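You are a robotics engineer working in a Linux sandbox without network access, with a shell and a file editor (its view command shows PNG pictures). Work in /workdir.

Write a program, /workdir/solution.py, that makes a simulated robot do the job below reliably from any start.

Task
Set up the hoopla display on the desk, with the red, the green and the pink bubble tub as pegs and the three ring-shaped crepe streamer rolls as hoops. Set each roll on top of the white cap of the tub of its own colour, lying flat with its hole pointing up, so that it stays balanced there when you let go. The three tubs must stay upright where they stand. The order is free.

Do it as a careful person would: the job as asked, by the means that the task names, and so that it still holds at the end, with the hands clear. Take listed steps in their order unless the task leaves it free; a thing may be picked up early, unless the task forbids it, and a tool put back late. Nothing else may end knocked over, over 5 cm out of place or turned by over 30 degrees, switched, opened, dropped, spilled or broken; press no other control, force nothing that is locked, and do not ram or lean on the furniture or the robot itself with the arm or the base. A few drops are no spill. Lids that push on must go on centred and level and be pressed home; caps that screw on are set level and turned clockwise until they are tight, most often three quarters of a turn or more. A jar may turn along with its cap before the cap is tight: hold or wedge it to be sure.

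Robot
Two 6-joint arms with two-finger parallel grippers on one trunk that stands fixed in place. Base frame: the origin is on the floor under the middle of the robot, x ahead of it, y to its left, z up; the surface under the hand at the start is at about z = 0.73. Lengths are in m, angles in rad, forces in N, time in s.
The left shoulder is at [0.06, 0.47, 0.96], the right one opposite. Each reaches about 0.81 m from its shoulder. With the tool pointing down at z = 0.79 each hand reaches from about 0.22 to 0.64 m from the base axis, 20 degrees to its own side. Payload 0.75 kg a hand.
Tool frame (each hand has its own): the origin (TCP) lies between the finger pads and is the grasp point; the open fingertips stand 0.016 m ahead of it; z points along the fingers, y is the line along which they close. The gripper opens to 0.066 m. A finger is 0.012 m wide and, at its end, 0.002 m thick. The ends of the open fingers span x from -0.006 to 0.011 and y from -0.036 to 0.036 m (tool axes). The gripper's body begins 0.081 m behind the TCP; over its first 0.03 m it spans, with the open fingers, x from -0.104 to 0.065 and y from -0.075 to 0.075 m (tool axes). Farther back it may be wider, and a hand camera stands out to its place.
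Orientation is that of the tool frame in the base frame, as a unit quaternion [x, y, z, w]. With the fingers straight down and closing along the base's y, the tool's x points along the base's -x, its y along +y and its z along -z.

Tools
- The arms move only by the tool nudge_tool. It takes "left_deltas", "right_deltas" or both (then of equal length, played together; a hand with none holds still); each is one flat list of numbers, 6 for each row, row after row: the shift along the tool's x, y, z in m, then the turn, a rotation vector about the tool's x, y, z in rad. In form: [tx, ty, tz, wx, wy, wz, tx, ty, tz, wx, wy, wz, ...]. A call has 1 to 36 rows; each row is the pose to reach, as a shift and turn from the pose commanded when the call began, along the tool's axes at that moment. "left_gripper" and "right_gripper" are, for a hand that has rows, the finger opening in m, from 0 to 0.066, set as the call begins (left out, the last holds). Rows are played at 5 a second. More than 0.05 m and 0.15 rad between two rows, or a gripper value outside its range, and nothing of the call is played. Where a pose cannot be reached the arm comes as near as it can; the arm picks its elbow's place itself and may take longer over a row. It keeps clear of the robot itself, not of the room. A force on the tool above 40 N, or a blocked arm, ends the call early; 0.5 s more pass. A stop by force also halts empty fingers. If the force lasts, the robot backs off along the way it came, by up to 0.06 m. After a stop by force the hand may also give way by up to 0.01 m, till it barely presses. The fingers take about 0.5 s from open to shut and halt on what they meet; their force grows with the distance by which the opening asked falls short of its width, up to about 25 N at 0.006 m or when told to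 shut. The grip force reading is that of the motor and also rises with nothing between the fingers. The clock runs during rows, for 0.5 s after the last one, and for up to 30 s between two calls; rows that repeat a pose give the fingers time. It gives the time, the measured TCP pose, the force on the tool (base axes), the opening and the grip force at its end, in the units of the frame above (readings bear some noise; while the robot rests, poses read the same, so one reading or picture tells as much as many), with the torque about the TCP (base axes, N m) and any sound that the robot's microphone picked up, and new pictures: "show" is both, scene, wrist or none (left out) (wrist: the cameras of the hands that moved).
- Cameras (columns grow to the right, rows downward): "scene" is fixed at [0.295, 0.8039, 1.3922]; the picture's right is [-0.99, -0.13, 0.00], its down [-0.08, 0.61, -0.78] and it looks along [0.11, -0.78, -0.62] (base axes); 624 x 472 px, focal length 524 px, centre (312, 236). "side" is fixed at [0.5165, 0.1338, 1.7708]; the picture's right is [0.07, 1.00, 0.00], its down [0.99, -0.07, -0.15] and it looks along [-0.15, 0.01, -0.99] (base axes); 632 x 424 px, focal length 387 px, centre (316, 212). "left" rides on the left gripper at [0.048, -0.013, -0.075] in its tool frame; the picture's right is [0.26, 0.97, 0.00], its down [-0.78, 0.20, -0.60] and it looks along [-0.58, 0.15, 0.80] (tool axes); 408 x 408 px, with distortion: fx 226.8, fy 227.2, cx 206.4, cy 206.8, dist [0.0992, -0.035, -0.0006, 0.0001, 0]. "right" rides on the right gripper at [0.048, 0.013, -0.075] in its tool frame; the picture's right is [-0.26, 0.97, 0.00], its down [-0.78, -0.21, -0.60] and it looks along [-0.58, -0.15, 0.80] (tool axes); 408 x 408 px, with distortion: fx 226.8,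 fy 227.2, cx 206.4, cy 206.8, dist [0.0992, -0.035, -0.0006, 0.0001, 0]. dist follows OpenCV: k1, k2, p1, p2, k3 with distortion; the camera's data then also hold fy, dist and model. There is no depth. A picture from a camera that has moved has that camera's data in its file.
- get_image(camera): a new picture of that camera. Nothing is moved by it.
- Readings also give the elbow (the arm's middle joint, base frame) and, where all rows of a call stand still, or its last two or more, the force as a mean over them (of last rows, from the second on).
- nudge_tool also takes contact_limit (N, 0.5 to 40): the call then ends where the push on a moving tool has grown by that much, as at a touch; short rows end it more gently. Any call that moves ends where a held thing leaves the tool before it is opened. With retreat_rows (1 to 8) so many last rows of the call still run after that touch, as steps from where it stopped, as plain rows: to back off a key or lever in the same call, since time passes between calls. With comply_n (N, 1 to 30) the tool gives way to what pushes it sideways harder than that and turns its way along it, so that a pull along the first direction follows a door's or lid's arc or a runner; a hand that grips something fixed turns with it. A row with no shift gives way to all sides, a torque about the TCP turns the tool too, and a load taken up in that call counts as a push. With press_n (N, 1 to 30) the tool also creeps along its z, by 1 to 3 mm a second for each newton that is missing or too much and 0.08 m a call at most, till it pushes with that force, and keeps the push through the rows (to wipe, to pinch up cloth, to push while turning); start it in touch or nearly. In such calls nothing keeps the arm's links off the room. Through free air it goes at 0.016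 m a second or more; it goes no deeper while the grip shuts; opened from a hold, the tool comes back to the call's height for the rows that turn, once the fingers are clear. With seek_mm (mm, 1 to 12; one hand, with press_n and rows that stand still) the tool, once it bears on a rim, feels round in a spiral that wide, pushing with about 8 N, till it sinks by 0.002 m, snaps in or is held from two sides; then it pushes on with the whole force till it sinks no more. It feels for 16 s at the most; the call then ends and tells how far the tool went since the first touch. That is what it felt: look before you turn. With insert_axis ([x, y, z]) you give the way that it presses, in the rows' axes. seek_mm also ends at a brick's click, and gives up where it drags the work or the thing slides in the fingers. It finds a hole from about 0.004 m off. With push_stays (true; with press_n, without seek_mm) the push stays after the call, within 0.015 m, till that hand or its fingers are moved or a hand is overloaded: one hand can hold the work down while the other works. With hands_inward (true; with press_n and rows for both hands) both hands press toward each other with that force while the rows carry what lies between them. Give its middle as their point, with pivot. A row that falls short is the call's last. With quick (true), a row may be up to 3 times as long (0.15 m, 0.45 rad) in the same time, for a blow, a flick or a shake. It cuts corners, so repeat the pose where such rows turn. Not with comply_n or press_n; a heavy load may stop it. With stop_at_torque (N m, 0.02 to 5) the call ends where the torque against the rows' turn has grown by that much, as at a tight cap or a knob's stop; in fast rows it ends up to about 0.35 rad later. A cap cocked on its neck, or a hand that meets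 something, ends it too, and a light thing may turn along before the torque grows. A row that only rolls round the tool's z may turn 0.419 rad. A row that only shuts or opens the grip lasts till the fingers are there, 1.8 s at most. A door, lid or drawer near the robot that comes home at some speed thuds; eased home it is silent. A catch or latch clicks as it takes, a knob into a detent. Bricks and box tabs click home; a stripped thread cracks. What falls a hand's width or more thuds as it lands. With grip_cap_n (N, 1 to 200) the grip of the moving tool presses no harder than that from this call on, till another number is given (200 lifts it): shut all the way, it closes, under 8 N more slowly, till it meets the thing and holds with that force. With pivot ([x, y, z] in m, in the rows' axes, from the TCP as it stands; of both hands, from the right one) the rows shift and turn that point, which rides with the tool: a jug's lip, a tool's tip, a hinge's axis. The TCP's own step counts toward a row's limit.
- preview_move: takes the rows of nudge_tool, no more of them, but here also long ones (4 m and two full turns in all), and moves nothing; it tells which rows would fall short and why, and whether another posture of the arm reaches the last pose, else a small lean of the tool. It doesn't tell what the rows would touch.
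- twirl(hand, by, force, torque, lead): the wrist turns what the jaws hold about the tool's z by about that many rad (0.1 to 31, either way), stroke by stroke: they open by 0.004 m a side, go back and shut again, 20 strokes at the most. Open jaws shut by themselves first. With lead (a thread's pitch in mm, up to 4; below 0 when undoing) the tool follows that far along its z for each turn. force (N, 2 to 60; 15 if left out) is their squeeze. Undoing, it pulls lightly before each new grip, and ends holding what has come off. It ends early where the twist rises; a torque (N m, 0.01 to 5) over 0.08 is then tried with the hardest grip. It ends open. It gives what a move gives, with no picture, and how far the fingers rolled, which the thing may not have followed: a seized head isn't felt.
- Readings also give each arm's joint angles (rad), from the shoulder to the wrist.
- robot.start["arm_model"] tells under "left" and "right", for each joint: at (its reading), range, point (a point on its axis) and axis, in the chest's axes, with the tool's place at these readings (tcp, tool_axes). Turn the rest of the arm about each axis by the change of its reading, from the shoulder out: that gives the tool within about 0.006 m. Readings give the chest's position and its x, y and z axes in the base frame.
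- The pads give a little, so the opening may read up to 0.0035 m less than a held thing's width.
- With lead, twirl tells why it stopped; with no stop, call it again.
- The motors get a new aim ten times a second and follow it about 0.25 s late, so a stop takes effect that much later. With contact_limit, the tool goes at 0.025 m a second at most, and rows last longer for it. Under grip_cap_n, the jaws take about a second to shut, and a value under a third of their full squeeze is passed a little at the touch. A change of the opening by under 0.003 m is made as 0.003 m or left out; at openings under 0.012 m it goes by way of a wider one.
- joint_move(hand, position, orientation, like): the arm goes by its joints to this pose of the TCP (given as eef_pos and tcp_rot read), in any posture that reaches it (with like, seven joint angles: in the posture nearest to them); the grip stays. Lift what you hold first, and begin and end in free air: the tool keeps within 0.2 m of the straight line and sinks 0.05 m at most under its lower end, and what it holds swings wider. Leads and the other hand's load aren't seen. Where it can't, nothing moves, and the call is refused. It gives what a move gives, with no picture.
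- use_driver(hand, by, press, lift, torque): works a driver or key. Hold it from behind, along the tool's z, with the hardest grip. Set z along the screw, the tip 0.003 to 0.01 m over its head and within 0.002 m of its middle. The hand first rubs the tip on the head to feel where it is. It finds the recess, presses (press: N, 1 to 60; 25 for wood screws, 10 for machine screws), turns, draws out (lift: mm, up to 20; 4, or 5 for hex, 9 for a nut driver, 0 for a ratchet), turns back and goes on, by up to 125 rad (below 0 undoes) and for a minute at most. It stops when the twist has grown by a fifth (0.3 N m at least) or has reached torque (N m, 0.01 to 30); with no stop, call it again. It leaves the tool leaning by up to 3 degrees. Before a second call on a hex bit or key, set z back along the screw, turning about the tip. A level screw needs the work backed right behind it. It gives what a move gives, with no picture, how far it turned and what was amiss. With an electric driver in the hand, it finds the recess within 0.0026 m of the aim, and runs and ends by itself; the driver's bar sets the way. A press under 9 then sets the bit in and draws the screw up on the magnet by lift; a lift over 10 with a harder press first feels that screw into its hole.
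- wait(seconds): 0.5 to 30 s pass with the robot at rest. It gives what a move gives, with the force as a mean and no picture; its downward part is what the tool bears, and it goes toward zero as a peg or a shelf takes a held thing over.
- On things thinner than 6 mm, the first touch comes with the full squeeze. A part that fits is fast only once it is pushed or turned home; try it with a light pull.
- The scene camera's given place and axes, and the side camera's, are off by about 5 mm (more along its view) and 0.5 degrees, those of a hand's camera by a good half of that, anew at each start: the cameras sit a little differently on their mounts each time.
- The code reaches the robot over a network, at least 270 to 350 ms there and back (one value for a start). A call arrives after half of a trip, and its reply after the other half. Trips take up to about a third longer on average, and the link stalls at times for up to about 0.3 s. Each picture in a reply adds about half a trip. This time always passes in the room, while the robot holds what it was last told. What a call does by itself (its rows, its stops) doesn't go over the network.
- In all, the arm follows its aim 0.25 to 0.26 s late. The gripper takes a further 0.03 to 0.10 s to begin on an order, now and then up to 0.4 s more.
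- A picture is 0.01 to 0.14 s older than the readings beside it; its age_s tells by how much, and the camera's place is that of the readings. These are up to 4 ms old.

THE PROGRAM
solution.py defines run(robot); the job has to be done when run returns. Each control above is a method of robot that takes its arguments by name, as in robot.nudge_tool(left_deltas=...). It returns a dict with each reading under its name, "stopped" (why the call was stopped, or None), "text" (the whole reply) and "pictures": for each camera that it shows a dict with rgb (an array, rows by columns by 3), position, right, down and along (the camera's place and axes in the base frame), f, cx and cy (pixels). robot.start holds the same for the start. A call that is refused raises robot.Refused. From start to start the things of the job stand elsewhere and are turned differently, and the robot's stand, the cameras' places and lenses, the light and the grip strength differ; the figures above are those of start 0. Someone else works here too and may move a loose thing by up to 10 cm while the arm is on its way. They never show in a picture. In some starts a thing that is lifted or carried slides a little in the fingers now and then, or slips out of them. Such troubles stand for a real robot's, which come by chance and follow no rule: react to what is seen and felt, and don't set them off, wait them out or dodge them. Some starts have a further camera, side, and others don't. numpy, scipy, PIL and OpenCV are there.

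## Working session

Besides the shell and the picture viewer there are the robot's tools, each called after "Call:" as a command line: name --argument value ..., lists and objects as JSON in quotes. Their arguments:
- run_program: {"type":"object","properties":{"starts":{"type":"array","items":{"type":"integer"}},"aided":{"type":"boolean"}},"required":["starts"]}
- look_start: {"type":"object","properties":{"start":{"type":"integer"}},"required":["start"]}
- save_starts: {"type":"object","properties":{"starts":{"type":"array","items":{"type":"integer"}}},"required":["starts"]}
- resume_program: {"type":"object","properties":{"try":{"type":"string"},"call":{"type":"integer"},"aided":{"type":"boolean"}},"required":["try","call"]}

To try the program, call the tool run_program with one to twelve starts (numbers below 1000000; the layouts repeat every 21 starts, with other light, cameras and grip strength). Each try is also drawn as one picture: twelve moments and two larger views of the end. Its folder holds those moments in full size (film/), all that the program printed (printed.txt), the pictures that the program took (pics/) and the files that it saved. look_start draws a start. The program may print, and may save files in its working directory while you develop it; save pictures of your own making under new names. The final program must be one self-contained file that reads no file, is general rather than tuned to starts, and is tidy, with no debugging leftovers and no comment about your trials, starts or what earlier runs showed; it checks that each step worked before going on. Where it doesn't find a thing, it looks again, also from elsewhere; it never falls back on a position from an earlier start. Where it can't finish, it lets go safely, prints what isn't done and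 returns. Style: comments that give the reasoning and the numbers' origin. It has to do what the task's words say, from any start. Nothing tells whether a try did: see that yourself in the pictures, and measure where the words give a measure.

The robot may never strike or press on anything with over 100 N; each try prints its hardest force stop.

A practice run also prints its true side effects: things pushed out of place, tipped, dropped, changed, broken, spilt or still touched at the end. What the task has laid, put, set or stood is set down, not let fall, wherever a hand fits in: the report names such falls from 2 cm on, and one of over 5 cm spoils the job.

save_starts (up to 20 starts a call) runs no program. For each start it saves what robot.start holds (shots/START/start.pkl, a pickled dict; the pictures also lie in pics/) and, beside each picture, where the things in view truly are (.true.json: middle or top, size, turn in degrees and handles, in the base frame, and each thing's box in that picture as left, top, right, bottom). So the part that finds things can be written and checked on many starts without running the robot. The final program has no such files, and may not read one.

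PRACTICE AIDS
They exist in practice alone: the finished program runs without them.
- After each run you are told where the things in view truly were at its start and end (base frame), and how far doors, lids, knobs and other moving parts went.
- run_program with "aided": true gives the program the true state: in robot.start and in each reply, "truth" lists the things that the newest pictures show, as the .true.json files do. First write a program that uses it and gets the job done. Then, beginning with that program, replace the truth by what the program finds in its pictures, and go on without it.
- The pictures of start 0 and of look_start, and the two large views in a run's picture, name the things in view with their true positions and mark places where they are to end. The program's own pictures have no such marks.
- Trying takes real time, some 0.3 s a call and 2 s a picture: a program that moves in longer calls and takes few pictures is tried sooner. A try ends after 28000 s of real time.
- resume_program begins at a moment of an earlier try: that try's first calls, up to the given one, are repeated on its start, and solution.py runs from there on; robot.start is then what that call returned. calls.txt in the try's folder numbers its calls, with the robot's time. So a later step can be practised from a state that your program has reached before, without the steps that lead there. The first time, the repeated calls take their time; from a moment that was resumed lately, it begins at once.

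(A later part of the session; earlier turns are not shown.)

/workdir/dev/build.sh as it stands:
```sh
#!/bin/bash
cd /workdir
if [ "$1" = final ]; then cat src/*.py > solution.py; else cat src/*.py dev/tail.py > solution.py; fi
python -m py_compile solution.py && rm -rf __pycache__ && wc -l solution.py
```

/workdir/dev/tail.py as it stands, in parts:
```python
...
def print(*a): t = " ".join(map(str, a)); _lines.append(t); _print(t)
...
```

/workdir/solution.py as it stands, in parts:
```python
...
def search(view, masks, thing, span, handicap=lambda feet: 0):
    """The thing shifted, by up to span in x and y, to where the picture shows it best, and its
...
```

```bash
cd /workdir; cat src/a_vision.py src/b_world.py
```

```text
"""Hoopla display: set each streamer roll, hole up, on the cap of the tub of its colour.

The arms are soft and their readings are off by millimetres and degrees, while a roll leaves
the open fingers only about 2 mm a side. So every move is aimed by sight: the outlines of the
rolls and tubs are fitted in all pictures, and one filter keeps their places together with the
errors of the cameras and the hands. A planner picks the order, the hand and its posture.
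"""
import functools
import itertools

import cv2
import numpy as np
from numpy.lib.stride_tricks import sliding_window_view

# Sizes in m, measured from the outlines of the things in the hand cameras' pictures.
DESK_Z = 0.73
ROLL_R, ROLL_H = 0.0318, 0.044
SQUASH = 0.91  # what is left of a gripped roll's width between the fingers
TUB_R, TUB_H = 0.0173, 0.105
CAP_R, COLLAR_H = 0.0161, 0.0922  # the tub's colour ends at the collar, under the white cap
COLOURS = ("red", "green", "pink")
HANDS = ("left", "right")
UP = np.array([0.0, 0.0, 1.0])


class Setback(Exception):
    """A step did not work out; the job is planned anew from what is seen then."""


def turn(rotvec):
    return cv2.Rodrigues(np.asarray(rotvec, float))[0]


def rotvec(matrix):
    return cv2.Rodrigues(matrix)[0].ravel()


def norm(v):
    return float(np.linalg.norm(v))


def unit(v):
    return v / np.linalg.norm(v, axis=-1, keepdims=True)


def ring(radius, angles, z):
    return np.stack(np.broadcast_arrays(radius * np.cos(angles), radius * np.sin(angles), z), -1)


# ---------------------------------------------------------------- seeing

class Thing:
    """A roll or a tub: a round body with its foot (the middle of its underside) and its axes.
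    A gripped roll is squashed along its y."""

    def __init__(self, key, foot, axes=np.eye(3), squash=1.0):
        self.key, (self.colour, self.kind) = key, key
        self.foot, self.axes, self.scale = np.array(foot, float), axes, np.array([1, squash, 1])
        self.radius, self.height = (ROLL_R, ROLL_H) if self.kind == "roll" else (TUB_R, TUB_H)
        self.middle = self.foot + axes[:, 2] * self.height / 2

    def local(self, points):
        return (points - self.foot) @ self.axes / self.scale

    def world(self, points):
        return self.foot + (points * self.scale) @ self.axes.T

    def rims(self, margin=0.0):
        """Points round the lower and the upper rim."""
        angles, heights = np.linspace(0, 2 * np.pi, 20, False), np.array([[-margin], [self.height + margin]])
        return self.world(ring(self.radius + margin, angles, heights).reshape(-1, 3))

    def distance(self, points):
        """How far the points are from the body; below 0 inside it."""
        local = self.local(points)
        out = np.hypot(local[..., 0], local[..., 1]) - self.radius
        over = np.abs(local[..., 2] - self.height / 2) - self.height / 2
        return np.where((out > 0) & (over > 0), np.hypot(out, over), np.maximum(out, over))

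    def covers(self, eye, points, margin):
        """Which sight lines from the eye through the points pass through this body, and
        which of them do so before they reach their point."""
        start, way = self.local(eye), self.local(points) - self.local(eye)
        a = (way[:, :2] ** 2).sum(1) + 1e-12
        b = way[:, :2] @ start[:2] / a
        root = b * b - (start[:2] @ start[:2] - (self.radius + margin) ** 2) / a
        half = np.sqrt(np.maximum(root, 0))
        faces = (np.array([[-margin], [self.height + margin]]) - start[2]) / (way[:, 2] + 1e-12)
        enter = np.maximum(-b - half, faces.min(0))
        hit = (root > 0) & (enter < np.minimum(-b + half, faces.max(0))) & (enter > 0)
        return hit, hit & (enter < 1)


class View:
    """One picture with its camera and its colour classes."""

    def __init__(self, picture):
        axes = turn(rotvec(np.column_stack([picture[k] for k in ("right", "down", "along")])))
        self.given = self.position, self.axes = np.array(picture["position"], float), axes
        self.focal = np.array([picture["f"], picture.get("fy", picture["f"])])
        self.centre = np.array([picture["cx"], picture["cy"]]) - 0.5  # pixel middles are whole numbers here
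        self.dist = np.array(picture.get("dist", np.zeros(5)), float)
        self.rgb = np.asarray(picture["rgb"], np.float32)[:, :, :3] / 255
        # The limits are wide enough for the cameras' casts and for shadow. The desk's hue is
        # 25 to 45 degrees. Red is the more saturated of red and pink, and the two classes overlap.
        smooth = cv2.GaussianBlur(self.rgb, (0, 0), 0.7)
        hue, sat, val = np.moveaxis(cv2.cvtColor(smooth, cv2.COLOR_RGB2HSV), 2, 0)
        hue = (hue + 90) % 360 - 90
        vivid = (sat > 0.2) & (sat * val > 0.075)
        warm = vivid & (hue > -45) & (hue < 20)
        washed = (hue > -62) & (hue < -15) & (sat > 0.11) & (val > 0.9)  # pink in an overexposed picture
        masks = {"green": vivid & (hue > 66) & (hue < 155),
                 "red": warm & (sat > 0.54) & (hue > -6),
                 "pink": warm & (hue < 16) & ((sat < 0.6) | (hue < -4)) & (val > 0.27) | washed,
                 "white": (sat < 0.27) & (val > 0.55)}
        # The robot is black: what lies behind it is unknown rather than absent.
        masks["hidden"] = (val < 0.4) & ~(masks["green"] | masks["red"] | masks["pink"])
        self.masks = {name: mask.astype(np.float32) for name, mask in masks.items()}

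    def project(self, points):
        """Pixels of base-frame points; NaN behind the camera or far outside its field."""
        local = (points - self.position) @ self.axes
        depth = np.where(local[..., 2] > 0.01, local[..., 2], np.nan)
        x, y = local[..., 0] / depth, local[..., 1] / depth
        r2 = np.where(x * x + y * y < 2.2, x * x + y * y, np.nan)
        k1, k2, p1, p2, k3 = self.dist
        radial = 1 + r2 * (k1 + r2 * (k2 + r2 * k3))
        return np.stack([x * radial + 2 * p1 * x * y + p2 * (r2 + 2 * x * x),
                         y * radial + 2 * p2 * x * y + p1 * (r2 + 2 * y * y)], -1) * self.focal + self.centre

    def silhouettes(self, things, margin):
        covered = np.zeros(self.rgb.shape[:2], np.uint8)
        for thing in things:
            pixels = self.project(thing.rims(margin))
            pixels = pixels[np.isfinite(pixels[:, 0])].round().astype(np.int32)
            if len(pixels) > 2:
                cv2.fillConvexPoly(covered, cv2.convexHull(pixels), 1)
        return covered > 0

    def masks_without(self, things, sought=None):
        """The colour classes with these things blanked out, so that none is taken for another,
        except where the thing sought is expected in front of them."""
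        blank = self.silhouettes(things, 0.002)
        if sought:
            nearer = [t for t in things if norm(t.middle - self.position) < norm(sought.middle - self.position)]
            blank = blank & ~self.silhouettes([sought], 0) | self.silhouettes(nearer, 0.002)
        return {name: np.where(blank, np.float32(name == "hidden"), mask) for name, mask in self.masks.items()}


def sample(image, pixels):
    """The image's values at these rows of pixels; NaN outside it."""
    pixels = np.nan_to_num(pixels, nan=-9.0).astype(np.float32)
    return cv2.remap(image, pixels, None, cv2.INTER_LINEAR,
                     borderMode=cv2.BORDER_CONSTANT, borderValue=(np.nan,) * 3)


def outline(eye, radius, low, high, count, slide=0.0):
    """Points on the silhouette of an upright cylinder, as its top arc, its two flanks and
    its bottom arc. eye is (..., 3) in the cylinder's frame. slide moves the points along the
    silhouette, anticlockwise as the eye sees it."""
    bearing = np.arctan2(eye[..., 1:2], eye[..., 0:1])
    half = np.arccos(np.minimum(radius / (np.hypot(eye[..., 0:1], eye[..., 1:2]) + 1e-9), 1))
    t = (np.arange(count) + 0.5 + slide) / count
    near, far = bearing + half * (2 * t - 1), bearing + half + (2 * np.pi - 2 * half) * t
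    top = ring(radius, np.where(eye[..., 2:] > high, far, 2 * bearing - near), high)
    bottom = ring(radius, np.where(eye[..., 2:] > low, near, 2 * bearing - far), low)
    flanks = np.concatenate([ring(radius, bearing + half + 0 * t, low + (high - low) * t),
                             ring(radius, bearing - half + 0 * t, high + (low - high) * t)], -2)
    return top, flanks, bottom


def match(view, masks, thing, feet):
    """How well the picture shows the thing standing at each of these feet: near 1 if its
    inside has the right colours and its surroundings have not, 0 if hidden, below 0 if absent."""
    eye = (view.position - feet) @ thing.axes

    def read(layer, points):
        return sample(masks[layer], view.project(feet[:, None] + np.concatenate(points, 1) @ thing.axes.T))

    def vote(good, points):
        return np.nan_to_num(np.minimum(2 * good + read("hidden", points), 2) - 1).mean(1)

    # The probes keep about 4 mm from the outline, the step of the search.
    if thing.kind == "roll":
        inside = (outline(eye, ROLL_R - 0.005, 0.003, ROLL_H - 0.003, 8)
                  + outline(eye, ROLL_R / 2, 0.010, ROLL_H - 0.012, 4))
        around = outline(eye, ROLL_R + 0.004, -0.004, ROLL_H + 0.004, 8)
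        score = vote(read(thing.colour, inside), inside)
    else:
        # The tub's near side, above and below its pale label, and the top of its cap. From within 20
        # degrees of overhead, the cap is half of what shows, and the glossy foot only mirrors the desk.
        angles = np.arctan2(eye[:, 1:2], eye[:, 0:1]) + [-0.75, -0.25, 0.25, 0.75]
        oblique = np.hypot(eye[:, 0:1], eye[:, 1:2]) > 0.36 * eye[:, 2:]
        inside = [ring(TUB_R, angles, z - drop) for z in (0.069, 0.076, 0.083) for drop in (0, 0.062 * oblique)]
        around = outline(eye, TUB_R + 0.005, -0.004, COLLAR_H, 8)[1:]
        cap = outline(eye, CAP_R * 0.6, COLLAR_H + 0.005, TUB_H - 0.002, 4)
        share = np.where(oblique[:, 0], 0.25, 0.5)
        score = (1 - share) * vote(read(thing.colour, inside), inside) + share * vote(read("white", cap), cap)
    return score - np.nan_to_num(read(thing.colour, around)).mean(1)


def search(view, masks, thing, span, handicap=lambda feet: 0):
    """The thing shifted, by up to span in x and y, to where the picture shows it best, and its
    match. Places that are unlikely may be given a handicap."""
    best, score = thing.foot, -1.0
    for step, reach in ((0.006, span), (0.0015, (0.006, 0.006))):
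        x, y = np.meshgrid(*(np.arange(-s, s + step / 2, step) for s in reach))
        feet = best + np.column_stack([x.ravel(), y.ravel(), np.zeros(x.size)])
        probes = feet[:, None] + thing.axes[:, 2] * thing.height * np.array([[0.1], [0.4], [0.7]])
        feet = feet[(sample(masks[thing.colour], view.project(probes).transpose(1, 0, 2)) > 0).any(0)]
        if len(feet):
            scores = match(view, masks, thing, feet)
            winner = (scores - handicap(feet)).argmax()
            best, score = feet[winner], float(scores[winner])
    return Thing(thing.key, best, thing.axes), score


def contour(thing, eye, slide=0.0):
    """The edges of the thing's coloured part that the eye sees, in the thing's frame."""
    eye = thing.local(eye)
    if thing.kind == "roll":
        return np.concatenate(outline(eye, ROLL_R, 0, ROLL_H, 24, slide))
    _, flanks, bottom = outline(eye, TUB_R, 0, COLLAR_H - 0.006, 30, slide)
    collar = outline(eye, CAP_R, COLLAR_H, TUB_H, 20, -slide)[2]
    return np.concatenate([flanks, bottom, collar])


def edges(view, thing, others, reach):
    """Looks up to reach pixels across the thing's predicted outline for the place where its
    colour ends. Returns points of the outline (thing's frame), the pixels found, and normals."""
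    points = contour(thing, view.position)
    pixels = view.project(thing.world(points))
    along = view.project(thing.world(contour(thing, view.position, 0.1))) - pixels
    normals = np.column_stack([-along[:, 1], along[:, 0]])
    normals /= np.linalg.norm(normals, axis=1, keepdims=True) + 1e-12
    # Along each normal, in half pixels: the sharpest fall of the colour class, the nearer the better.
    # The colour must stay away for 10 px, since a tub has white bubbles of about that size on it.
    offsets = np.arange(-reach - 4, reach + 11.1, 0.5)
    lines = pixels[:, None] + offsets[:, None] * normals[:, None]
    colour = sliding_window_view(sample(view.masks[thing.colour], lines), 5, axis=1).mean(2)
    fall = np.nan_to_num(colour[:, 2:-24] - sliding_window_view(colour[:, 10:], 17, axis=1).max(2), nan=-1)
    index = (fall - 0.15 * np.abs(offsets[8:-22]) / reach).argmax(1)
    # The edge lies where the colours on its two sides are half blended.
    rows = np.arange(len(points))
    window = rows[:, None], index[:, None] + np.arange(17)
    rgb, hidden = sample(view.rgb, lines)[window], sample(view.masks["hidden"], lines)[window]
    inside, outside = rgb[:, 2:5].mean(1), rgb[:, 12:15].mean(1)
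    contrast = ((outside - inside) ** 2).sum(1)
    blend = ((rgb[:, 4:13] - inside[:, None]) * (outside - inside)[:, None]).sum(2) / (contrast[:, None] + 1e-9)
    found = offsets[index + 8] + 0.5 * (4.5 - np.clip(blend, 0, 1).sum(1))
    good = (fall[rows, index] > 0.7) & (contrast > 0.01) & (hidden[:, 12:].mean(1) < 0.5) & np.isfinite(found)
    for other in others:
        hit, in_front = other.covers(view.position, thing.world(points), 0.003)
        alike = (other.colour == "green") == (thing.colour == "green")
        good &= ~(hit if alike else in_front)
    return points[good], (pixels + found[:, None] * normals)[good], normals[good]


class World:
    """An extended Kalman filter over the poses of the six things and the errors of the four
    cameras. A hand camera's error is that of its hand, which stays about the same in the tool
    frame from one posture to the next. A held roll's pose is kept in the tool frame too."""

    KEYS = tuple(itertools.product(COLOURS, ("roll", "tub")))
    NAMES = ("scene", "side") + HANDS + KEYS
    SLOTS = {name: np.arange(6 * i, 6 * i + 6) for i, name in enumerate(NAMES)}
    REST = np.zeros(6 * len(NAMES))
    SURE = 0.55  # a match that look-alikes on the desk do not reach
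    BARE = 0.15  # a place with less of a thing's colour than this does not hold the thing

    def __init__(self, arms):
        self.arms, self.poses, self.holder = arms, {}, {}
        self.handled = set()  # the rolls that have been picked up, and so may be on a cap
        self.cov = np.eye(len(self.REST))
        self.views = {}  # each camera's newest picture
        # The data sheet's errors, in m and rad.
        for name in ("scene", "side"):
            self.reset(name, np.zeros(3), np.eye(3), [0.008] * 3 + [0.01] * 3)
        for name in HANDS:
            self.reset(name, np.zeros(3), np.eye(3), [0.007] * 3 + [0.05] * 3)

    def reset(self, name, position, axes, spread):
        slot = self.SLOTS[name]
        self.poses[name] = position, axes
        self.cov[slot] = self.cov[:, slot] = 0
        self.loosen(name, spread)

    def loosen(self, name, spread):
        self.cov[self.SLOTS[name], self.SLOTS[name]] += np.square(spread)

    def drift(self, hand, travel):
        """A hand's error changes with the posture. And the arm's first joint, which no weight
        holds to one side, has a degree or two of play that its reading does not show."""
        arm, slot = self.arms[hand], self.SLOTS[hand]
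        self.loosen(hand, [0.0008 + 0.012 * travel] * 3 + [0.004 + 0.06 * travel] * 3)
        play = 0.015 * np.r_[np.cross(UP, arm.position - arm.shoulder) @ arm.axes, UP @ arm.axes]
        self.cov[np.ix_(slot, slot)] += np.outer(play, play)

    def stand(self, thing, spread):
        """The thing rests on something level, its place known to about spread."""
        self.holder.pop(thing.key, None)
        self.reset(thing.key, thing.foot, thing.axes, [spread, spread, 0.0005, 0.005, 0.005, 0.005])

    def hold(self, key, hand):
        """The roll rides with the hand from now on; the fingers have centred it between them."""
        roll, (position, axes) = self.thing(key), self.tool(hand)
        up, across = unit(UP @ axes * [1, 0, 1]), np.array([0.0, 1.0, 0.0])
        self.holder[key] = hand
        self.handled.add(key)
        self.reset(key, (roll.foot - position) @ axes * [1, 0, 1],
                   np.column_stack([np.cross(across, up), across, up]), [0.004] * 3 + [0.04] * 3)

    def forget(self, key):
        self.holder.pop(key, None)
        self.poses.pop(key, None)

    def pose(self, name, x=REST):
        (position, axes), change = self.poses[name], x[self.SLOTS[name]]
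        return position + change[:3], turn(change[3:]) @ axes

    def tool(self, hand, x=REST):
        """Where the hand truly is."""
        arm, (shift, twist) = self.arms[hand], self.pose(hand, x)
        return arm.position + arm.axes @ shift, arm.axes @ twist

    def thing(self, key, x=REST):
        foot, axes = self.pose(key, x)
        if key not in self.holder:
            return Thing(key, foot, axes)
        position, tool = self.tool(self.holder[key], x)
        return Thing(key, position + tool @ foot, tool @ axes, SQUASH)

    def things(self, but=None, x=REST):
        return [self.thing(key, x) for key in self.KEYS if key in self.poses and key != but]

    def cap(self, colour):
        return self.thing((colour, "tub")).foot + UP * TUB_H

    def seat(self, colour):
        """Where on its cap a roll goes: on the middle, or up to 3 mm off it, away from a tub so
        near that the two rolls would be under 12 mm apart."""
        cap = self.cap(colour)
        aways = [cap - self.cap(other) for other in COLOURS if other != colour and (other, "tub") in self.poses]
        return cap + sum(unit(away) * np.clip(ROLL_R + 0.006 - norm(away) / 2, 0, 0.003) for away in aways)

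    def aim(self, name, x=REST):
        """The camera's newest view, with the camera put where it truly is."""
        view = self.views[name]
        if name in HANDS:
            (position, axes), arm = self.tool(name, x), self.arms[name]
            twist = axes @ arm.axes.T
            view.position = position + twist @ (view.given[0] - arm.position)
        else:
            shift, twist = self.pose(name, x)
            view.position = view.given[0] + shift
        view.axes = twist @ view.given[1]
        return view

    def serves(self, name, thing):
        """Far things are too small in a hand camera, and the side camera sees tubs end on."""
        if name in HANDS:
            return norm(thing.middle - self.aim(name).position) < 0.45
        return name == "scene" or thing.kind == "roll"

    def linearise(self, name, key, marks, x):
        """By how many pixels points of a thing miss their marks, how that depends on the state,
        and how many pixels a mm of the thing spans."""
        points, pixels, normals = marks

        def misses(state):
            seen_at = self.aim(name, state).project(self.thing(key, state).world(points))
            return np.nan_to_num(((seen_at - pixels) * normals).sum(1))

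        now, slopes = misses(x), np.zeros((len(points), len(x)))
        for part in {name, key, self.holder.get(key, key)}:
            for i in self.SLOTS[part]:
                slopes[:, i] = (misses(x + 1e-6 * (np.arange(len(x)) == i)) - now) / 1e-6
        view = self.aim(name, x)
        return now, slopes, 0.001 * view.focal[0] / norm(self.thing(key, x).middle - view.position)

    def solve(self, name, marks, x, scale):
        """Two robust Gauss-Newton steps. A point is good to 0.7 px and 0.6 mm, but neighbours share
        their errors, so each counts a quarter. A tub's glossy flanks mirror the desk, which can
        move its whole outline a mm or two inward: its seeming width says little of its distance."""
        prior = np.linalg.inv(self.cov)
        for _ in range(2):
            info, pull = prior.copy(), prior @ x
            for key in marks:
                miss, slopes, mm = self.linearise(name, key, marks[key], x)
                scatter = 4 * np.diag(0.7 ** 2 + (0.6 * mm) ** 2 + (miss / scale) ** 2)
                weighted = np.linalg.solve(scatter + (1.5 * mm) ** 2 * (key[1] == "tub"), slopes).T
                info, pull = info + weighted @ slopes, pull + weighted @ miss
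            x = x - np.linalg.solve(info, pull)
        return x, info

    def sight(self, name, key):
        """Searches the picture for a standing thing, on the desk as far round as someone may have
        moved it. Returns its middle as marks, or None. A thing that shows much better where the
        filter cannot explain it (beyond 4 sigma) has been moved, and starts afresh there."""
        view, thing = self.aim(name), self.thing(key)
        expected, span = view.project(thing.middle), 0.12 if thing.foot[2] < DESK_Z + TUB_H / 2 else 0.02
        if not np.isfinite(expected).all():
            return None

        def marks(pixel):
            return np.tile([0, 0, thing.height / 2], (2, 1)), np.tile(pixel, (2, 1)), np.eye(2)

        _, slopes, mm = self.linearise(name, key, marks(expected), self.REST)
        weights = np.linalg.inv(slopes @ self.cov @ slopes.T + 4 * (1 + mm ** 2) * np.eye(2))  # good to 2 px and 2 mm

        def surprise(feet):
            shifts = view.project(feet + thing.middle - thing.foot) - expected
            return np.fmin((shifts @ weights * shifts).sum(-1) / 16, 1)

        masks = view.masks_without(self.things(but=key), thing)
        found, score = search(view, masks, thing, (span, span), lambda feet: 0.4 * surprise(feet))
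        pixel = view.project(found.middle)
        if score < self.SURE or not np.isfinite(pixel).all():
            return None
        if surprise(found.foot) == 1:
            self.stand(found, 0.015)
        return marks(pixel)

    def update(self, name, picture):
        """Takes in a picture: first the things' rough places in it, then their outlines."""
        self.views[name] = View(picture)
        keys = [thing.key for thing in self.things() if self.serves(name, thing)]
        for key in keys:
            self.loosen(key, [0.002] * 3 + [0.03] * 3 if key in self.holder else [0.0005] * 2 + [0] * 4)
        marks = {key: self.sight(name, key) for key in keys if key not in self.holder}
        x, _ = self.solve(name, {key: m for key, m in marks.items() if m}, self.REST, 20)
        for reach in (24, 12, 6, 3, 3) if name in HANDS else (5, 3, 2):
            marks = {key: edges(self.aim(name, x), self.thing(key, x), self.things(key, x), reach) for key in keys}
            marks = {key: m for key, m in marks.items() if len(m[0]) >= 6}  # fewer are strays
            x, info = self.solve(name, marks, x, max(1, reach / 4))
        self.poses = {part: self.pose(part, x) for part in self.poses}
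        self.cov = np.linalg.inv(info)

    def discover(self, name, picture, least):
        """Searches the desk, as far out as the arms reach, for the things whose place is not
        known, best match first. Returns how many it finds."""
        self.views[name] = View(picture)
        view = self.aim(name)
        for count in itertools.count():
            masks = view.masks_without(self.things())
            finds = [search(view, masks, Thing(key, [0.48, 0, DESK_Z]), (0.26, 0.51)) for key in self.missing()]
            for key in self.missing():
                if key in self.handled and (key[0], "tub") in self.poses:
                    roll = Thing(key, self.cap(key[0]))
                    finds.append(search(view, view.masks_without(self.things(), roll), roll, (0.006, 0.006)))
            finds = [find for find in finds if self.serves(name, find[0])]
            found, score = max(finds, key=lambda find: find[1], default=(None, -1))
            if score < least:
                return count
            self.stand(found, 0.03)

    def missing(self):
        return [key for key in self.KEYS if key not in self.poses]

    def evidence(self, name, key):
        """The share of a standing thing's place in the camera's newest picture that has its colour.
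        What is hidden or white (cap, label, glare) does not count; NaN if under a third is left."""
        view, thing = self.aim(name), self.thing(key)
        masks = view.masks_without(self.things(but=key), thing)
        place = view.silhouettes([thing], -0.002)
        shown = place & (masks[thing.colour] >= masks["hidden"] + masks["white"])
        return masks[thing.colour][shown].mean() if shown.sum() > place.sum() / 3 else np.nan

    def confirms(self, name, key):
        """A roll has to show plainly. A tub, which the held roll may hide, must just not be absent."""
        share = self.evidence(name, key)
        return share > 0.7 if key[1] == "roll" else not share < self.BARE

    def drop_absent(self, name):
        """Forgets the things whose places the camera's newest picture shows bare."""
        for thing in self.things():
            if thing.key not in self.holder and self.serves(name, thing):
                if self.evidence(name, thing.key) < self.BARE:
                    self.forget(thing.key)

    def free_spots(self):
        """Places between the arms where the scene picture shows nothing but desk, or things of the
        job, for 6 cm around. The desk is the smooth, bright stretch that surrounds those things."""
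        view, things, angles = self.aim("scene"), self.things(), np.linspace(0, 2 * np.pi, 60)
        smooth = cv2.GaussianBlur(view.rgb, (0, 0), 0.7)
        slope = np.hypot(cv2.Sobel(smooth, -1, 1, 0), cv2.Sobel(smooth, -1, 0, 1)).max(2) / 8
        patches = cv2.connectedComponents(np.uint8((slope < 0.03) & (smooth.max(2) > 0.5)), connectivity=4)[1]
        around = view.project(np.array([ring(0.05, angles, DESK_Z) + thing.foot * [1, 1, 0] for thing in things]))
        votes = np.bincount(np.nan_to_num(sample(np.float32(patches), around)).astype(int).ravel(), minlength=2)
        desk = np.float32((patches == 1 + votes[1:].argmax()) | view.silhouettes(things, 0.012))
        spots = np.array([[x, y, DESK_Z] for x in np.linspace(0.3, 0.54, 9) for y in np.linspace(-0.15, 0.15, 11)])
        discs = spots[:, None] + ring(np.linspace(0, 0.06, 8)[:, None], angles, 0).reshape(-1, 3)
        return spots[np.nan_to_num(sample(desk, view.project(discs))).mean(1) > 0.98]
```

```bash
cd /workdir; cat src/c_arm.py src/d_plan.py
```

```text
# ---------------------------------------------------------------- moving

def about(axis, angle):
    """Rotation matrices about one coordinate axis, for an array of angles."""
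    matrix = np.zeros(np.shape(angle) + (3, 3))
    i, j = (axis + 1) % 3, (axis + 2) % 3
    matrix[..., axis, axis] = 1
    matrix[..., i, i] = matrix[..., j, j] = np.cos(angle)
    matrix[..., j, i], matrix[..., i, j] = np.sin(angle), -np.sin(angle)
    return matrix


def heading(axes):
    """The level direction in which a tool with these axes reaches out."""
    return unit(np.cross(axes[..., 1], UP))


class Arm:
    """One arm. A posture is six angles: the arm's bearing, the upper arm's dip, the elbow's
    bend, the forearm's twist, the wrist's bend and the tool's roll."""

    TOOL = np.array([[0, 0, 1], [0, 1, 0], [-1, 0, 0]])  # the tool's axes on a straight, level arm

    def __init__(self, start, name):
        self.name = name
        model = start["arm_model"][name]
        points = np.array(model["point"])
        self.shoulder = points[1] + start["chest position"]
        self.upper, self.fore = norm(points[3] - points[1]), norm(points[5] - points[3])
        self.hand = norm(model["tcp"] - points[5])
        self.read(start)
        outward = (self.position - self.axes[:, 2] * self.hand - self.shoulder) @ self.axes
        self.command = self.posture(self.position, np.zeros(3), UP @ self.axes, outward, 0.0)
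        self.rising = np.full(6, 0.5)  # 1 for a joint that last moved up its scale, 0 down

    def read(self, reply):
        quaternion = np.array(reply[self.name + "_tcp_rot"])
        sine = norm(quaternion[:3])
        self.axes = turn(quaternion[:3] / (sine + 1e-12) * 2 * np.arctan2(sine, quaternion[3]))
        self.position = np.array(reply[self.name + "_eef_pos"])
        self.opening = reply[self.name + "_opening"]

    def links(self, q):
        """The elbow, the wrist, the TCP and the tool's axes in these postures."""
        upper = about(2, q[..., 0]) @ about(1, q[..., 1])
        fore = upper @ about(1, q[..., 2])
        axes = fore @ about(0, q[..., 3]) @ about(1, q[..., 4]) @ about(0, q[..., 5]) @ self.TOOL
        elbow = self.shoulder + upper[..., 0] * self.upper
        wrist = elbow + fore[..., 0] * self.fore
        return elbow, wrist, wrist + axes[..., 2] * self.hand, axes

    def pose(self, q):
        return self.links(q)[2:]

    def posture(self, place, point, up, ahead, swing):
        """The postures that bring a point of the tool frame to a place, with two directions of
        that frame pointing up and ahead; ahead is the arm's own bearing plus swing. The arguments
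        may be arrays. Where a place is out of reach, the elbow comes out straight."""
        left = unit(np.cross(up, ahead))
        level = np.stack(np.broadcast_arrays(np.cross(left, up), left, up), -2)
        bearing = np.arctan2(*np.moveaxis(place - self.shoulder, -1, 0)[1::-1])
        for _ in range(12):  # the wrist's place and the arm's bearing depend a little on each other
            axes = about(2, bearing + swing) @ level
            x, y, z = np.moveaxis(place - axes @ (point + [0, 0, self.hand]) - self.shoulder, -1, 0)
            bearing, last = (bearing + 2 * np.arctan2(y, x)) / 3, bearing
        cosine = (x * x + y * y + z * z - self.upper ** 2 - self.fore ** 2) / (2 * self.upper * self.fore)
        bend = np.arccos(np.clip(cosine, -1, 1))
        dip = (-np.arctan2(z, np.hypot(x, y))
               - np.arctan2(self.fore * np.sin(bend), self.upper + self.fore * np.cos(bend)))
        wrist = about(1, -dip - bend) @ about(2, -last) @ axes @ self.TOOL.T
        twist = np.arctan(-wrist[..., 1, 0] / (wrist[..., 2, 0] + 1e-9))
        wrist = about(0, -twist) @ wrist
        return np.stack(np.broadcast_arrays(last, dip, bend, twist, np.arctan2(-wrist[..., 2, 0], wrist[..., 0, 0]),
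                                            np.arctan2(-wrist[..., 1, 2], wrist[..., 1, 1])), -1)

    def nearest(self, q):
        """The posture near q that has the pose last read. The least squares are damped, so that
        a straight wrist does not twist round for the sake of a few milliradians."""
        def miss(posture):
            position, axes = self.pose(posture)
            return np.r_[self.position - position, 0.2 * rotvec(self.axes @ axes.T)]

        for _ in range(4):
            now = miss(q)
            slopes = np.column_stack([(now - miss(q + 1e-4 * e)) / 1e-4 for e in np.eye(6)])
            q = q + np.linalg.solve(slopes.T @ slopes + 1e-3 * np.eye(6), slopes.T @ now)
        return q

    def halt(self, commands, stopped):
        """A call has ended among these commands. After a stop, the pose read is the one commanded."""
        self.command = min(commands, key=lambda q: norm(self.pose(q)[0] - self.position))
        if stopped:
            self.command = self.nearest(self.command)
            self.rising = np.array([0.5, 0.9, 0.5, 0.5, 0.5, 0.5])  # a shoulder trails least on its way down

    def slack(self, q):
        """How far each joint's command must reverse before friction lets the joint follow, in rad.
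        The shoulder's grows with the arm's weight on it. These are four fifths of what the
        joints show: falling short is put right by the next move, overshooting would hunt."""
        reach = norm((self.links(q)[1] - self.shoulder)[:2])
        return 0.8 * np.array([0.0065, 0.09 * reach, 0.017, 0.006, 0.009, 0.006])

    def path(self, goals, pace):
        """Commands, one a row, that take the arm through these postures at about pace m a row.
        Each leg first takes up the slack of the joints that reverse, then eases in and out."""
        q = self.nearest(self.command)
        lead = self.command - q - (self.rising - 1) * self.slack(q)
        commands = []
        for goal in goals:
            self.rising = np.where(np.abs(goal - q) > 0.002, goal > q, self.rising)
            start, end = (p + lead + (self.rising - 1) * self.slack(p) for p in (q, goal))
            # The fastest eighth of the leg sets its pace; 1 rad counts as 0.4 m, much as in a row's limits.
            positions, axes = self.pose(np.linspace(q, goal, 9))
            length = 8 * max(max(norm(positions[i + 1] - positions[i]), 0.4 * norm(rotvec(axes[i].T @ axes[i + 1])))
                             for i in range(8))
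            t = np.linspace(0, 1, int(length / pace) + 3)[:, None]
            commands += list(start + (end - start) * t * t * (3 - 2 * t))
            q = goal
        return commands + commands[-1:]  # a last row at rest, so that the picture shows the pose read

    def rows(self, commands):
        """The commands as nudge_tool's rows, which count from the pose last commanded."""
        origin, frame = self.pose(self.command)
        return [float(value) for position, axes in map(self.pose, commands)
                for value in np.r_[(position - origin) @ frame, rotvec(frame.T @ axes)]]


# ---------------------------------------------------------------- planning

def box(low, high):
    """Points through a box, close enough together that no tub fits between them."""
    ticks = [np.linspace(a, b, int((b - a) / 0.025) + 2) for a, b in zip(low, high)]
    return np.array(list(itertools.product(*ticks)))


# The open hand in the tool frame, from the data sheet and from the fixed cameras' pictures.
FINGERS = np.concatenate([np.linspace([x, side * 0.036, 0.016], [root, side * 0.06, -0.04], 6)
                          for x, root in ((-0.006, -0.022), (0.011, 0.025)) for side in (-1, 1)])
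HAND_BODY = np.concatenate([box((-0.022, -0.06, -0.081), (0.025, 0.06, -0.04)),  # the fingers' roots
                            box((-0.035, -0.075, -0.125), (0.035, 0.075, -0.081)),  # their rail
                            box((0.03, -0.03, -0.10), (0.065, 0.03, -0.065)),  # the camera
                            box((-0.104, -0.03, -0.15), (-0.035, 0.03, -0.081)),  # the motor
                            box((-0.035, -0.035, -0.23), (0.035, 0.035, -0.125))])  # the wrist
PLATE_X, PLATE_Z = 0.19, 0.833  # front edge and top of the plate that the arms stand on

GRIP_H = 0.029  # the TCP over a held roll's foot: the fingertips end 12 mm above its underside
LEANS = np.radians([6, 15, 21, 27, 33, 39, 45])  # forward, from fingers straight down
SWINGS = np.radians([0, -20, 20, -40, 40, -65, 65, -90, 90, -130, 130])
# Ways in, as stations (back, up) from the goal in m. They start above the loaded tubs and go only
# ahead and down, so that the joints seldom reverse. The fingers slide round a roll from behind,
# where they have room to spare, rather than come down past its rim.
DESK_WAY = ((0.07, 0.18), (0.055, 0.09), (0.04, 0.05), (0.03, 0.022), (0.0, 0.0))
# A roll creeps about 2 mm ahead as the cap takes its weight, so it is aimed that much short.
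CAP_WAY = ((0.05, 0.08), (0.02, 0.04), (0.006, 0.014), (0.002, 0.001))
CRUISE_Z = 0.945  # at this height of the TCP a held roll clears a loaded tub by over 3 cm
# Costs: 1 is a slight drawback, such as passing 2 cm from a thing.
RELAY = 8.0  # setting a roll down on the way, to take it again
HOPELESS = 100.0  # such as passing 3 mm from a thing


def excess(amount, scale):
    return (np.maximum(amount, 0) / scale) ** 2


class Approach:
    """How a hand comes to a roll's place: the direction of its tool frame that is to point up, the
    point of that frame that goes GRIP_H over the place, and how far the hand is swung round from
    the arm's own bearing. lean and swing may be arrays, to weigh many approaches at once."""

    def __init__(self, world, hand, lean, swing):
        self.world, self.hand, self.lean, self.swing = world, hand, lean, swing
        self.up, self.point = np.stack([-np.sin(lean), 0 * lean, -np.cos(lean)], -1), np.zeros(3)

    @classmethod
    def holding(cls, world, key, swing):
        """The approach that keeps the held roll upright, however it now sits in the fingers."""
        foot, axes = world.pose(key)
        approach = cls(world, world.holder[key], np.arccos(-axes[2, 2]), swing)
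        approach.up, approach.point = axes[:, 2], foot + axes[:, 2] * GRIP_H
        return approach

    def postures(self, foot, way):
        """The postures at the stations of a way to this place, with the hand's error allowed for."""
        arm, (shift, error) = self.world.arms[self.hand], self.world.pose(self.hand)
        up = self.up @ error.T
        # A well-leant hand may have its wrist straight, and then cannot swing at all. So it is
        # kept exactly in the arm's plane, and only the tool's roll levels the fingers.
        planar = (self.swing == 0) & (self.lean > np.radians(18))
        ahead = np.where(np.expand_dims(planar, -1), UP, np.cross(error[:, 1], up))
        grip = shift + error @ self.point, up, ahead, self.swing
        forward = heading(arm.pose(arm.posture(foot + UP * GRIP_H, *grip))[1] @ error)
        return np.stack([arm.posture(foot + UP * (GRIP_H + rise) - forward * back, *grip) for back, rise in way], -2)

    def foot(self):
        """The place that the hand is at now."""
        position, axes = self.world.tool(self.hand)
        return position + axes @ self.point - UP * GRIP_H

    def miss(self, foot, station=(0, 0)):
        """How far the hand is from a station of its way: ahead, to the left and above."""
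        offset, ahead = self.foot() - foot, heading(self.world.tool(self.hand)[1])
        return np.array([offset @ ahead + station[0], offset @ np.cross(UP, ahead), offset[2] - station[1]])

    def weigh(self, foot, way, obstacles):
        """What the posture costs, and what passing each of the obstacles costs, by their names."""
        q = self.postures(foot, way)
        q = np.concatenate([q, (q[..., 1:, :] + q[..., :-1, :]) / 2], -2)
        (position, axes), (shift, error) = self.world.arms[self.hand].pose(q), self.world.pose(self.hand)
        shape = shift + np.concatenate([FINGERS, HAND_BODY]) @ error.T
        points = position[..., None, :] + shape @ np.swapaxes(axes, -1, -2)
        x, z = points[..., len(FINGERS):, 0], points[..., len(FINGERS):, 2]

        def crowding(gaps, wanted=0.03):
            gap = gaps.min((-2, -1))
            return excess(wanted - gap, 0.008) + excess(0.008 - gap, 0.0005)

        # With the elbow bent by under 0.6 rad, friction alone can read as a 40 N push; by over 2.5 rad the
        # arm folds up on itself. A forearm that twists far, or much on the way, is near its singular posture.
        least, most, twist = q[..., 2].min(-1), q[..., 2].max(-1), q[..., 3]
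        awkward = (excess(0.85 - least, 0.1) + excess(0.55 - least, 0.01) + excess(most - 2.5, 0.01)
                   + (np.abs(twist).max(-1) / 0.7) ** 4 + excess(np.ptp(twist, axis=-1) - 0.4, 0.02))
        # From 25 to 40 degrees of lean the camera sees a tub best, past the near rim of a held roll.
        view = (self.lean - np.radians(32)) / np.radians(10 if way is CAP_WAY else 30)
        # Beyond the things of the job stands other stock, as high as the tubs.
        unknown = max(thing.foot[0] for thing in self.world.things()) + 0.06
        cost = (awkward + np.abs(self.swing) + view ** 2
                + crowding(np.maximum(x - PLATE_X, z - PLATE_Z), 0.025) + crowding(z - DESK_Z, 0.035)
                + crowding(np.maximum(unknown - x, z - DESK_Z - TUB_H), 0.02))
        # The fingers always pass close over the cap that they load.
        below = {name for name, thing in obstacles.items() if norm((thing.foot - foot)[..., :2]) < 0.01}
        return cost, {name: crowding(thing.distance(points), 0.015 if name in below else 0.03)
                      for name, thing in obstacles.items()}

    def cost(self, foot, way, but):
        """The whole cost among the things as they stand now, but for the roll that is handled."""
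        cost, passing = self.weigh(foot, way, {thing.key: thing for thing in self.world.things(but)})
        return cost + sum(passing.values())


def plan(world, colours, spots):
    """The first step of the best order: the roll's key, the approach to it, where it goes (its
    tub's key, or a spot if no one grip gets it to the tub well) and the cost. A roll is set down
    with the hand and the lean that took it, and is in the way both on the desk and on its tub."""
    obstacles = {thing.key: thing for thing in world.things()}
    obstacles.update({(colour, "placed"): Thing((colour, "roll"), world.seat(colour)) for colour in colours})

    @functools.cache
    def table(hand, place):
        if place != "spots":
            way = CAP_WAY if place[1] == "placed" else DESK_WAY
            return Approach(world, hand, LEANS[:, None], SWINGS).weigh(obstacles[place].foot, way, obstacles)
        cost, passing = Approach(world, hand, LEANS[:, None], 0.0).weigh(spots, DESK_WAY, obstacles)
        for name, thing in obstacles.items():  # the roll itself wants 2 cm of room there
            room = np.hypot(*(spots - thing.foot).T[:2]) - ROLL_R - thing.radius
            passing[name] = passing[name] + excess(0.02 - room, 0.001)
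        return cost, passing

    def totals(colour, before):
        """The costs by hand, lean, swing at the pick, and target: the tub, then the spots."""
        absent = {(c, "roll" if c in before else "placed") for c in colours} | {(colour, "roll")}

        def costs(place):
            return np.array([cost + sum(passing[name] for name in passing if name not in absent)
                             for cost, passing in (table(hand, place) for hand in HANDS)])

        pick, onward = costs((colour, "roll")), costs((colour, "placed")).min(2, keepdims=True)
        if (pick + onward).min() > RELAY and len(spots):
            rest = costs("spots")
            onward = np.concatenate([onward, RELAY + rest + (rest + onward).min((0, 1))], 2)
        return pick[..., None] + onward[:, :, None]

    def order_cost(order):  # a roll that is hopeless anyway comes last, and does not sway the rest
        return sum(min(totals(colour, order[:i]).min(), 2 * HOPELESS) * 0.99 ** i for i, colour in enumerate(order))

    colour = min(itertools.permutations(colours), key=order_cost)[0]
    total = totals(colour, ())
    hand, lean, swing, target = np.unravel_index(total.argmin(), total.shape)
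    return ((colour, "roll"), Approach(world, HANDS[hand], LEANS[lean], SWINGS[swing]),
            spots[target - 1] if target else (colour, "tub"), total.min())
```

```bash
cd /workdir; dev/build.sh final; awk '{ if (length($0) > 120) print FILENAME": "FNR": "length($0) }' solution.py; grep -n -i -E "open\(|pickle|truth|start [0-9]|trial|debug|TODO" solution.py; python -m pyflakes solution.py 2>&1 | head; tail -5 solution.py
python - <<'E'
import os,re,random
used=set(range(23))|{1001*i for i in range(1,8)}
used|={int(d) for d in os.listdir('shots') if d.isdigit()}
used|={int(re.search(r'start(\d+)',d).group(1)) for d in os.listdir('runs') if 'start' in d}
random.seed(2024)
out=[]
for l in range(21):
    while True:
        n=21*random.randrange(500,45000)+l
        if n not in used: break
    out.append(n)
random.shuffle(out)
print(out[:11],out[11:]); print([n%21 for n in out])
E
```

```text
1069 solution.py
python3.13: No module named pyflakes
                break
        except (Setback, robot.Refused) as setback:
            print(f"Planning anew: {setback}.")
    left = [colour for colour in COLOURS if not job.is_done(colour)]
    print(f"Not done: no roll on the tub in {', '.join(left)}." if left else "All three rolls stand on their tubs.")
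[465000, 725275, 347915, 310710, 428529, 885999, 497942, 806444, 260569, 744289, 436501] [696286, 574880, 582846, 657447, 736252, 113273, 758957, 286024, 857801, 375507]
[18, 19, 8, 15, 3, 9, 11, 2, 1, 7, 16, 10, 5, 12, 0, 13, 20, 17, 4, 14, 6]
```

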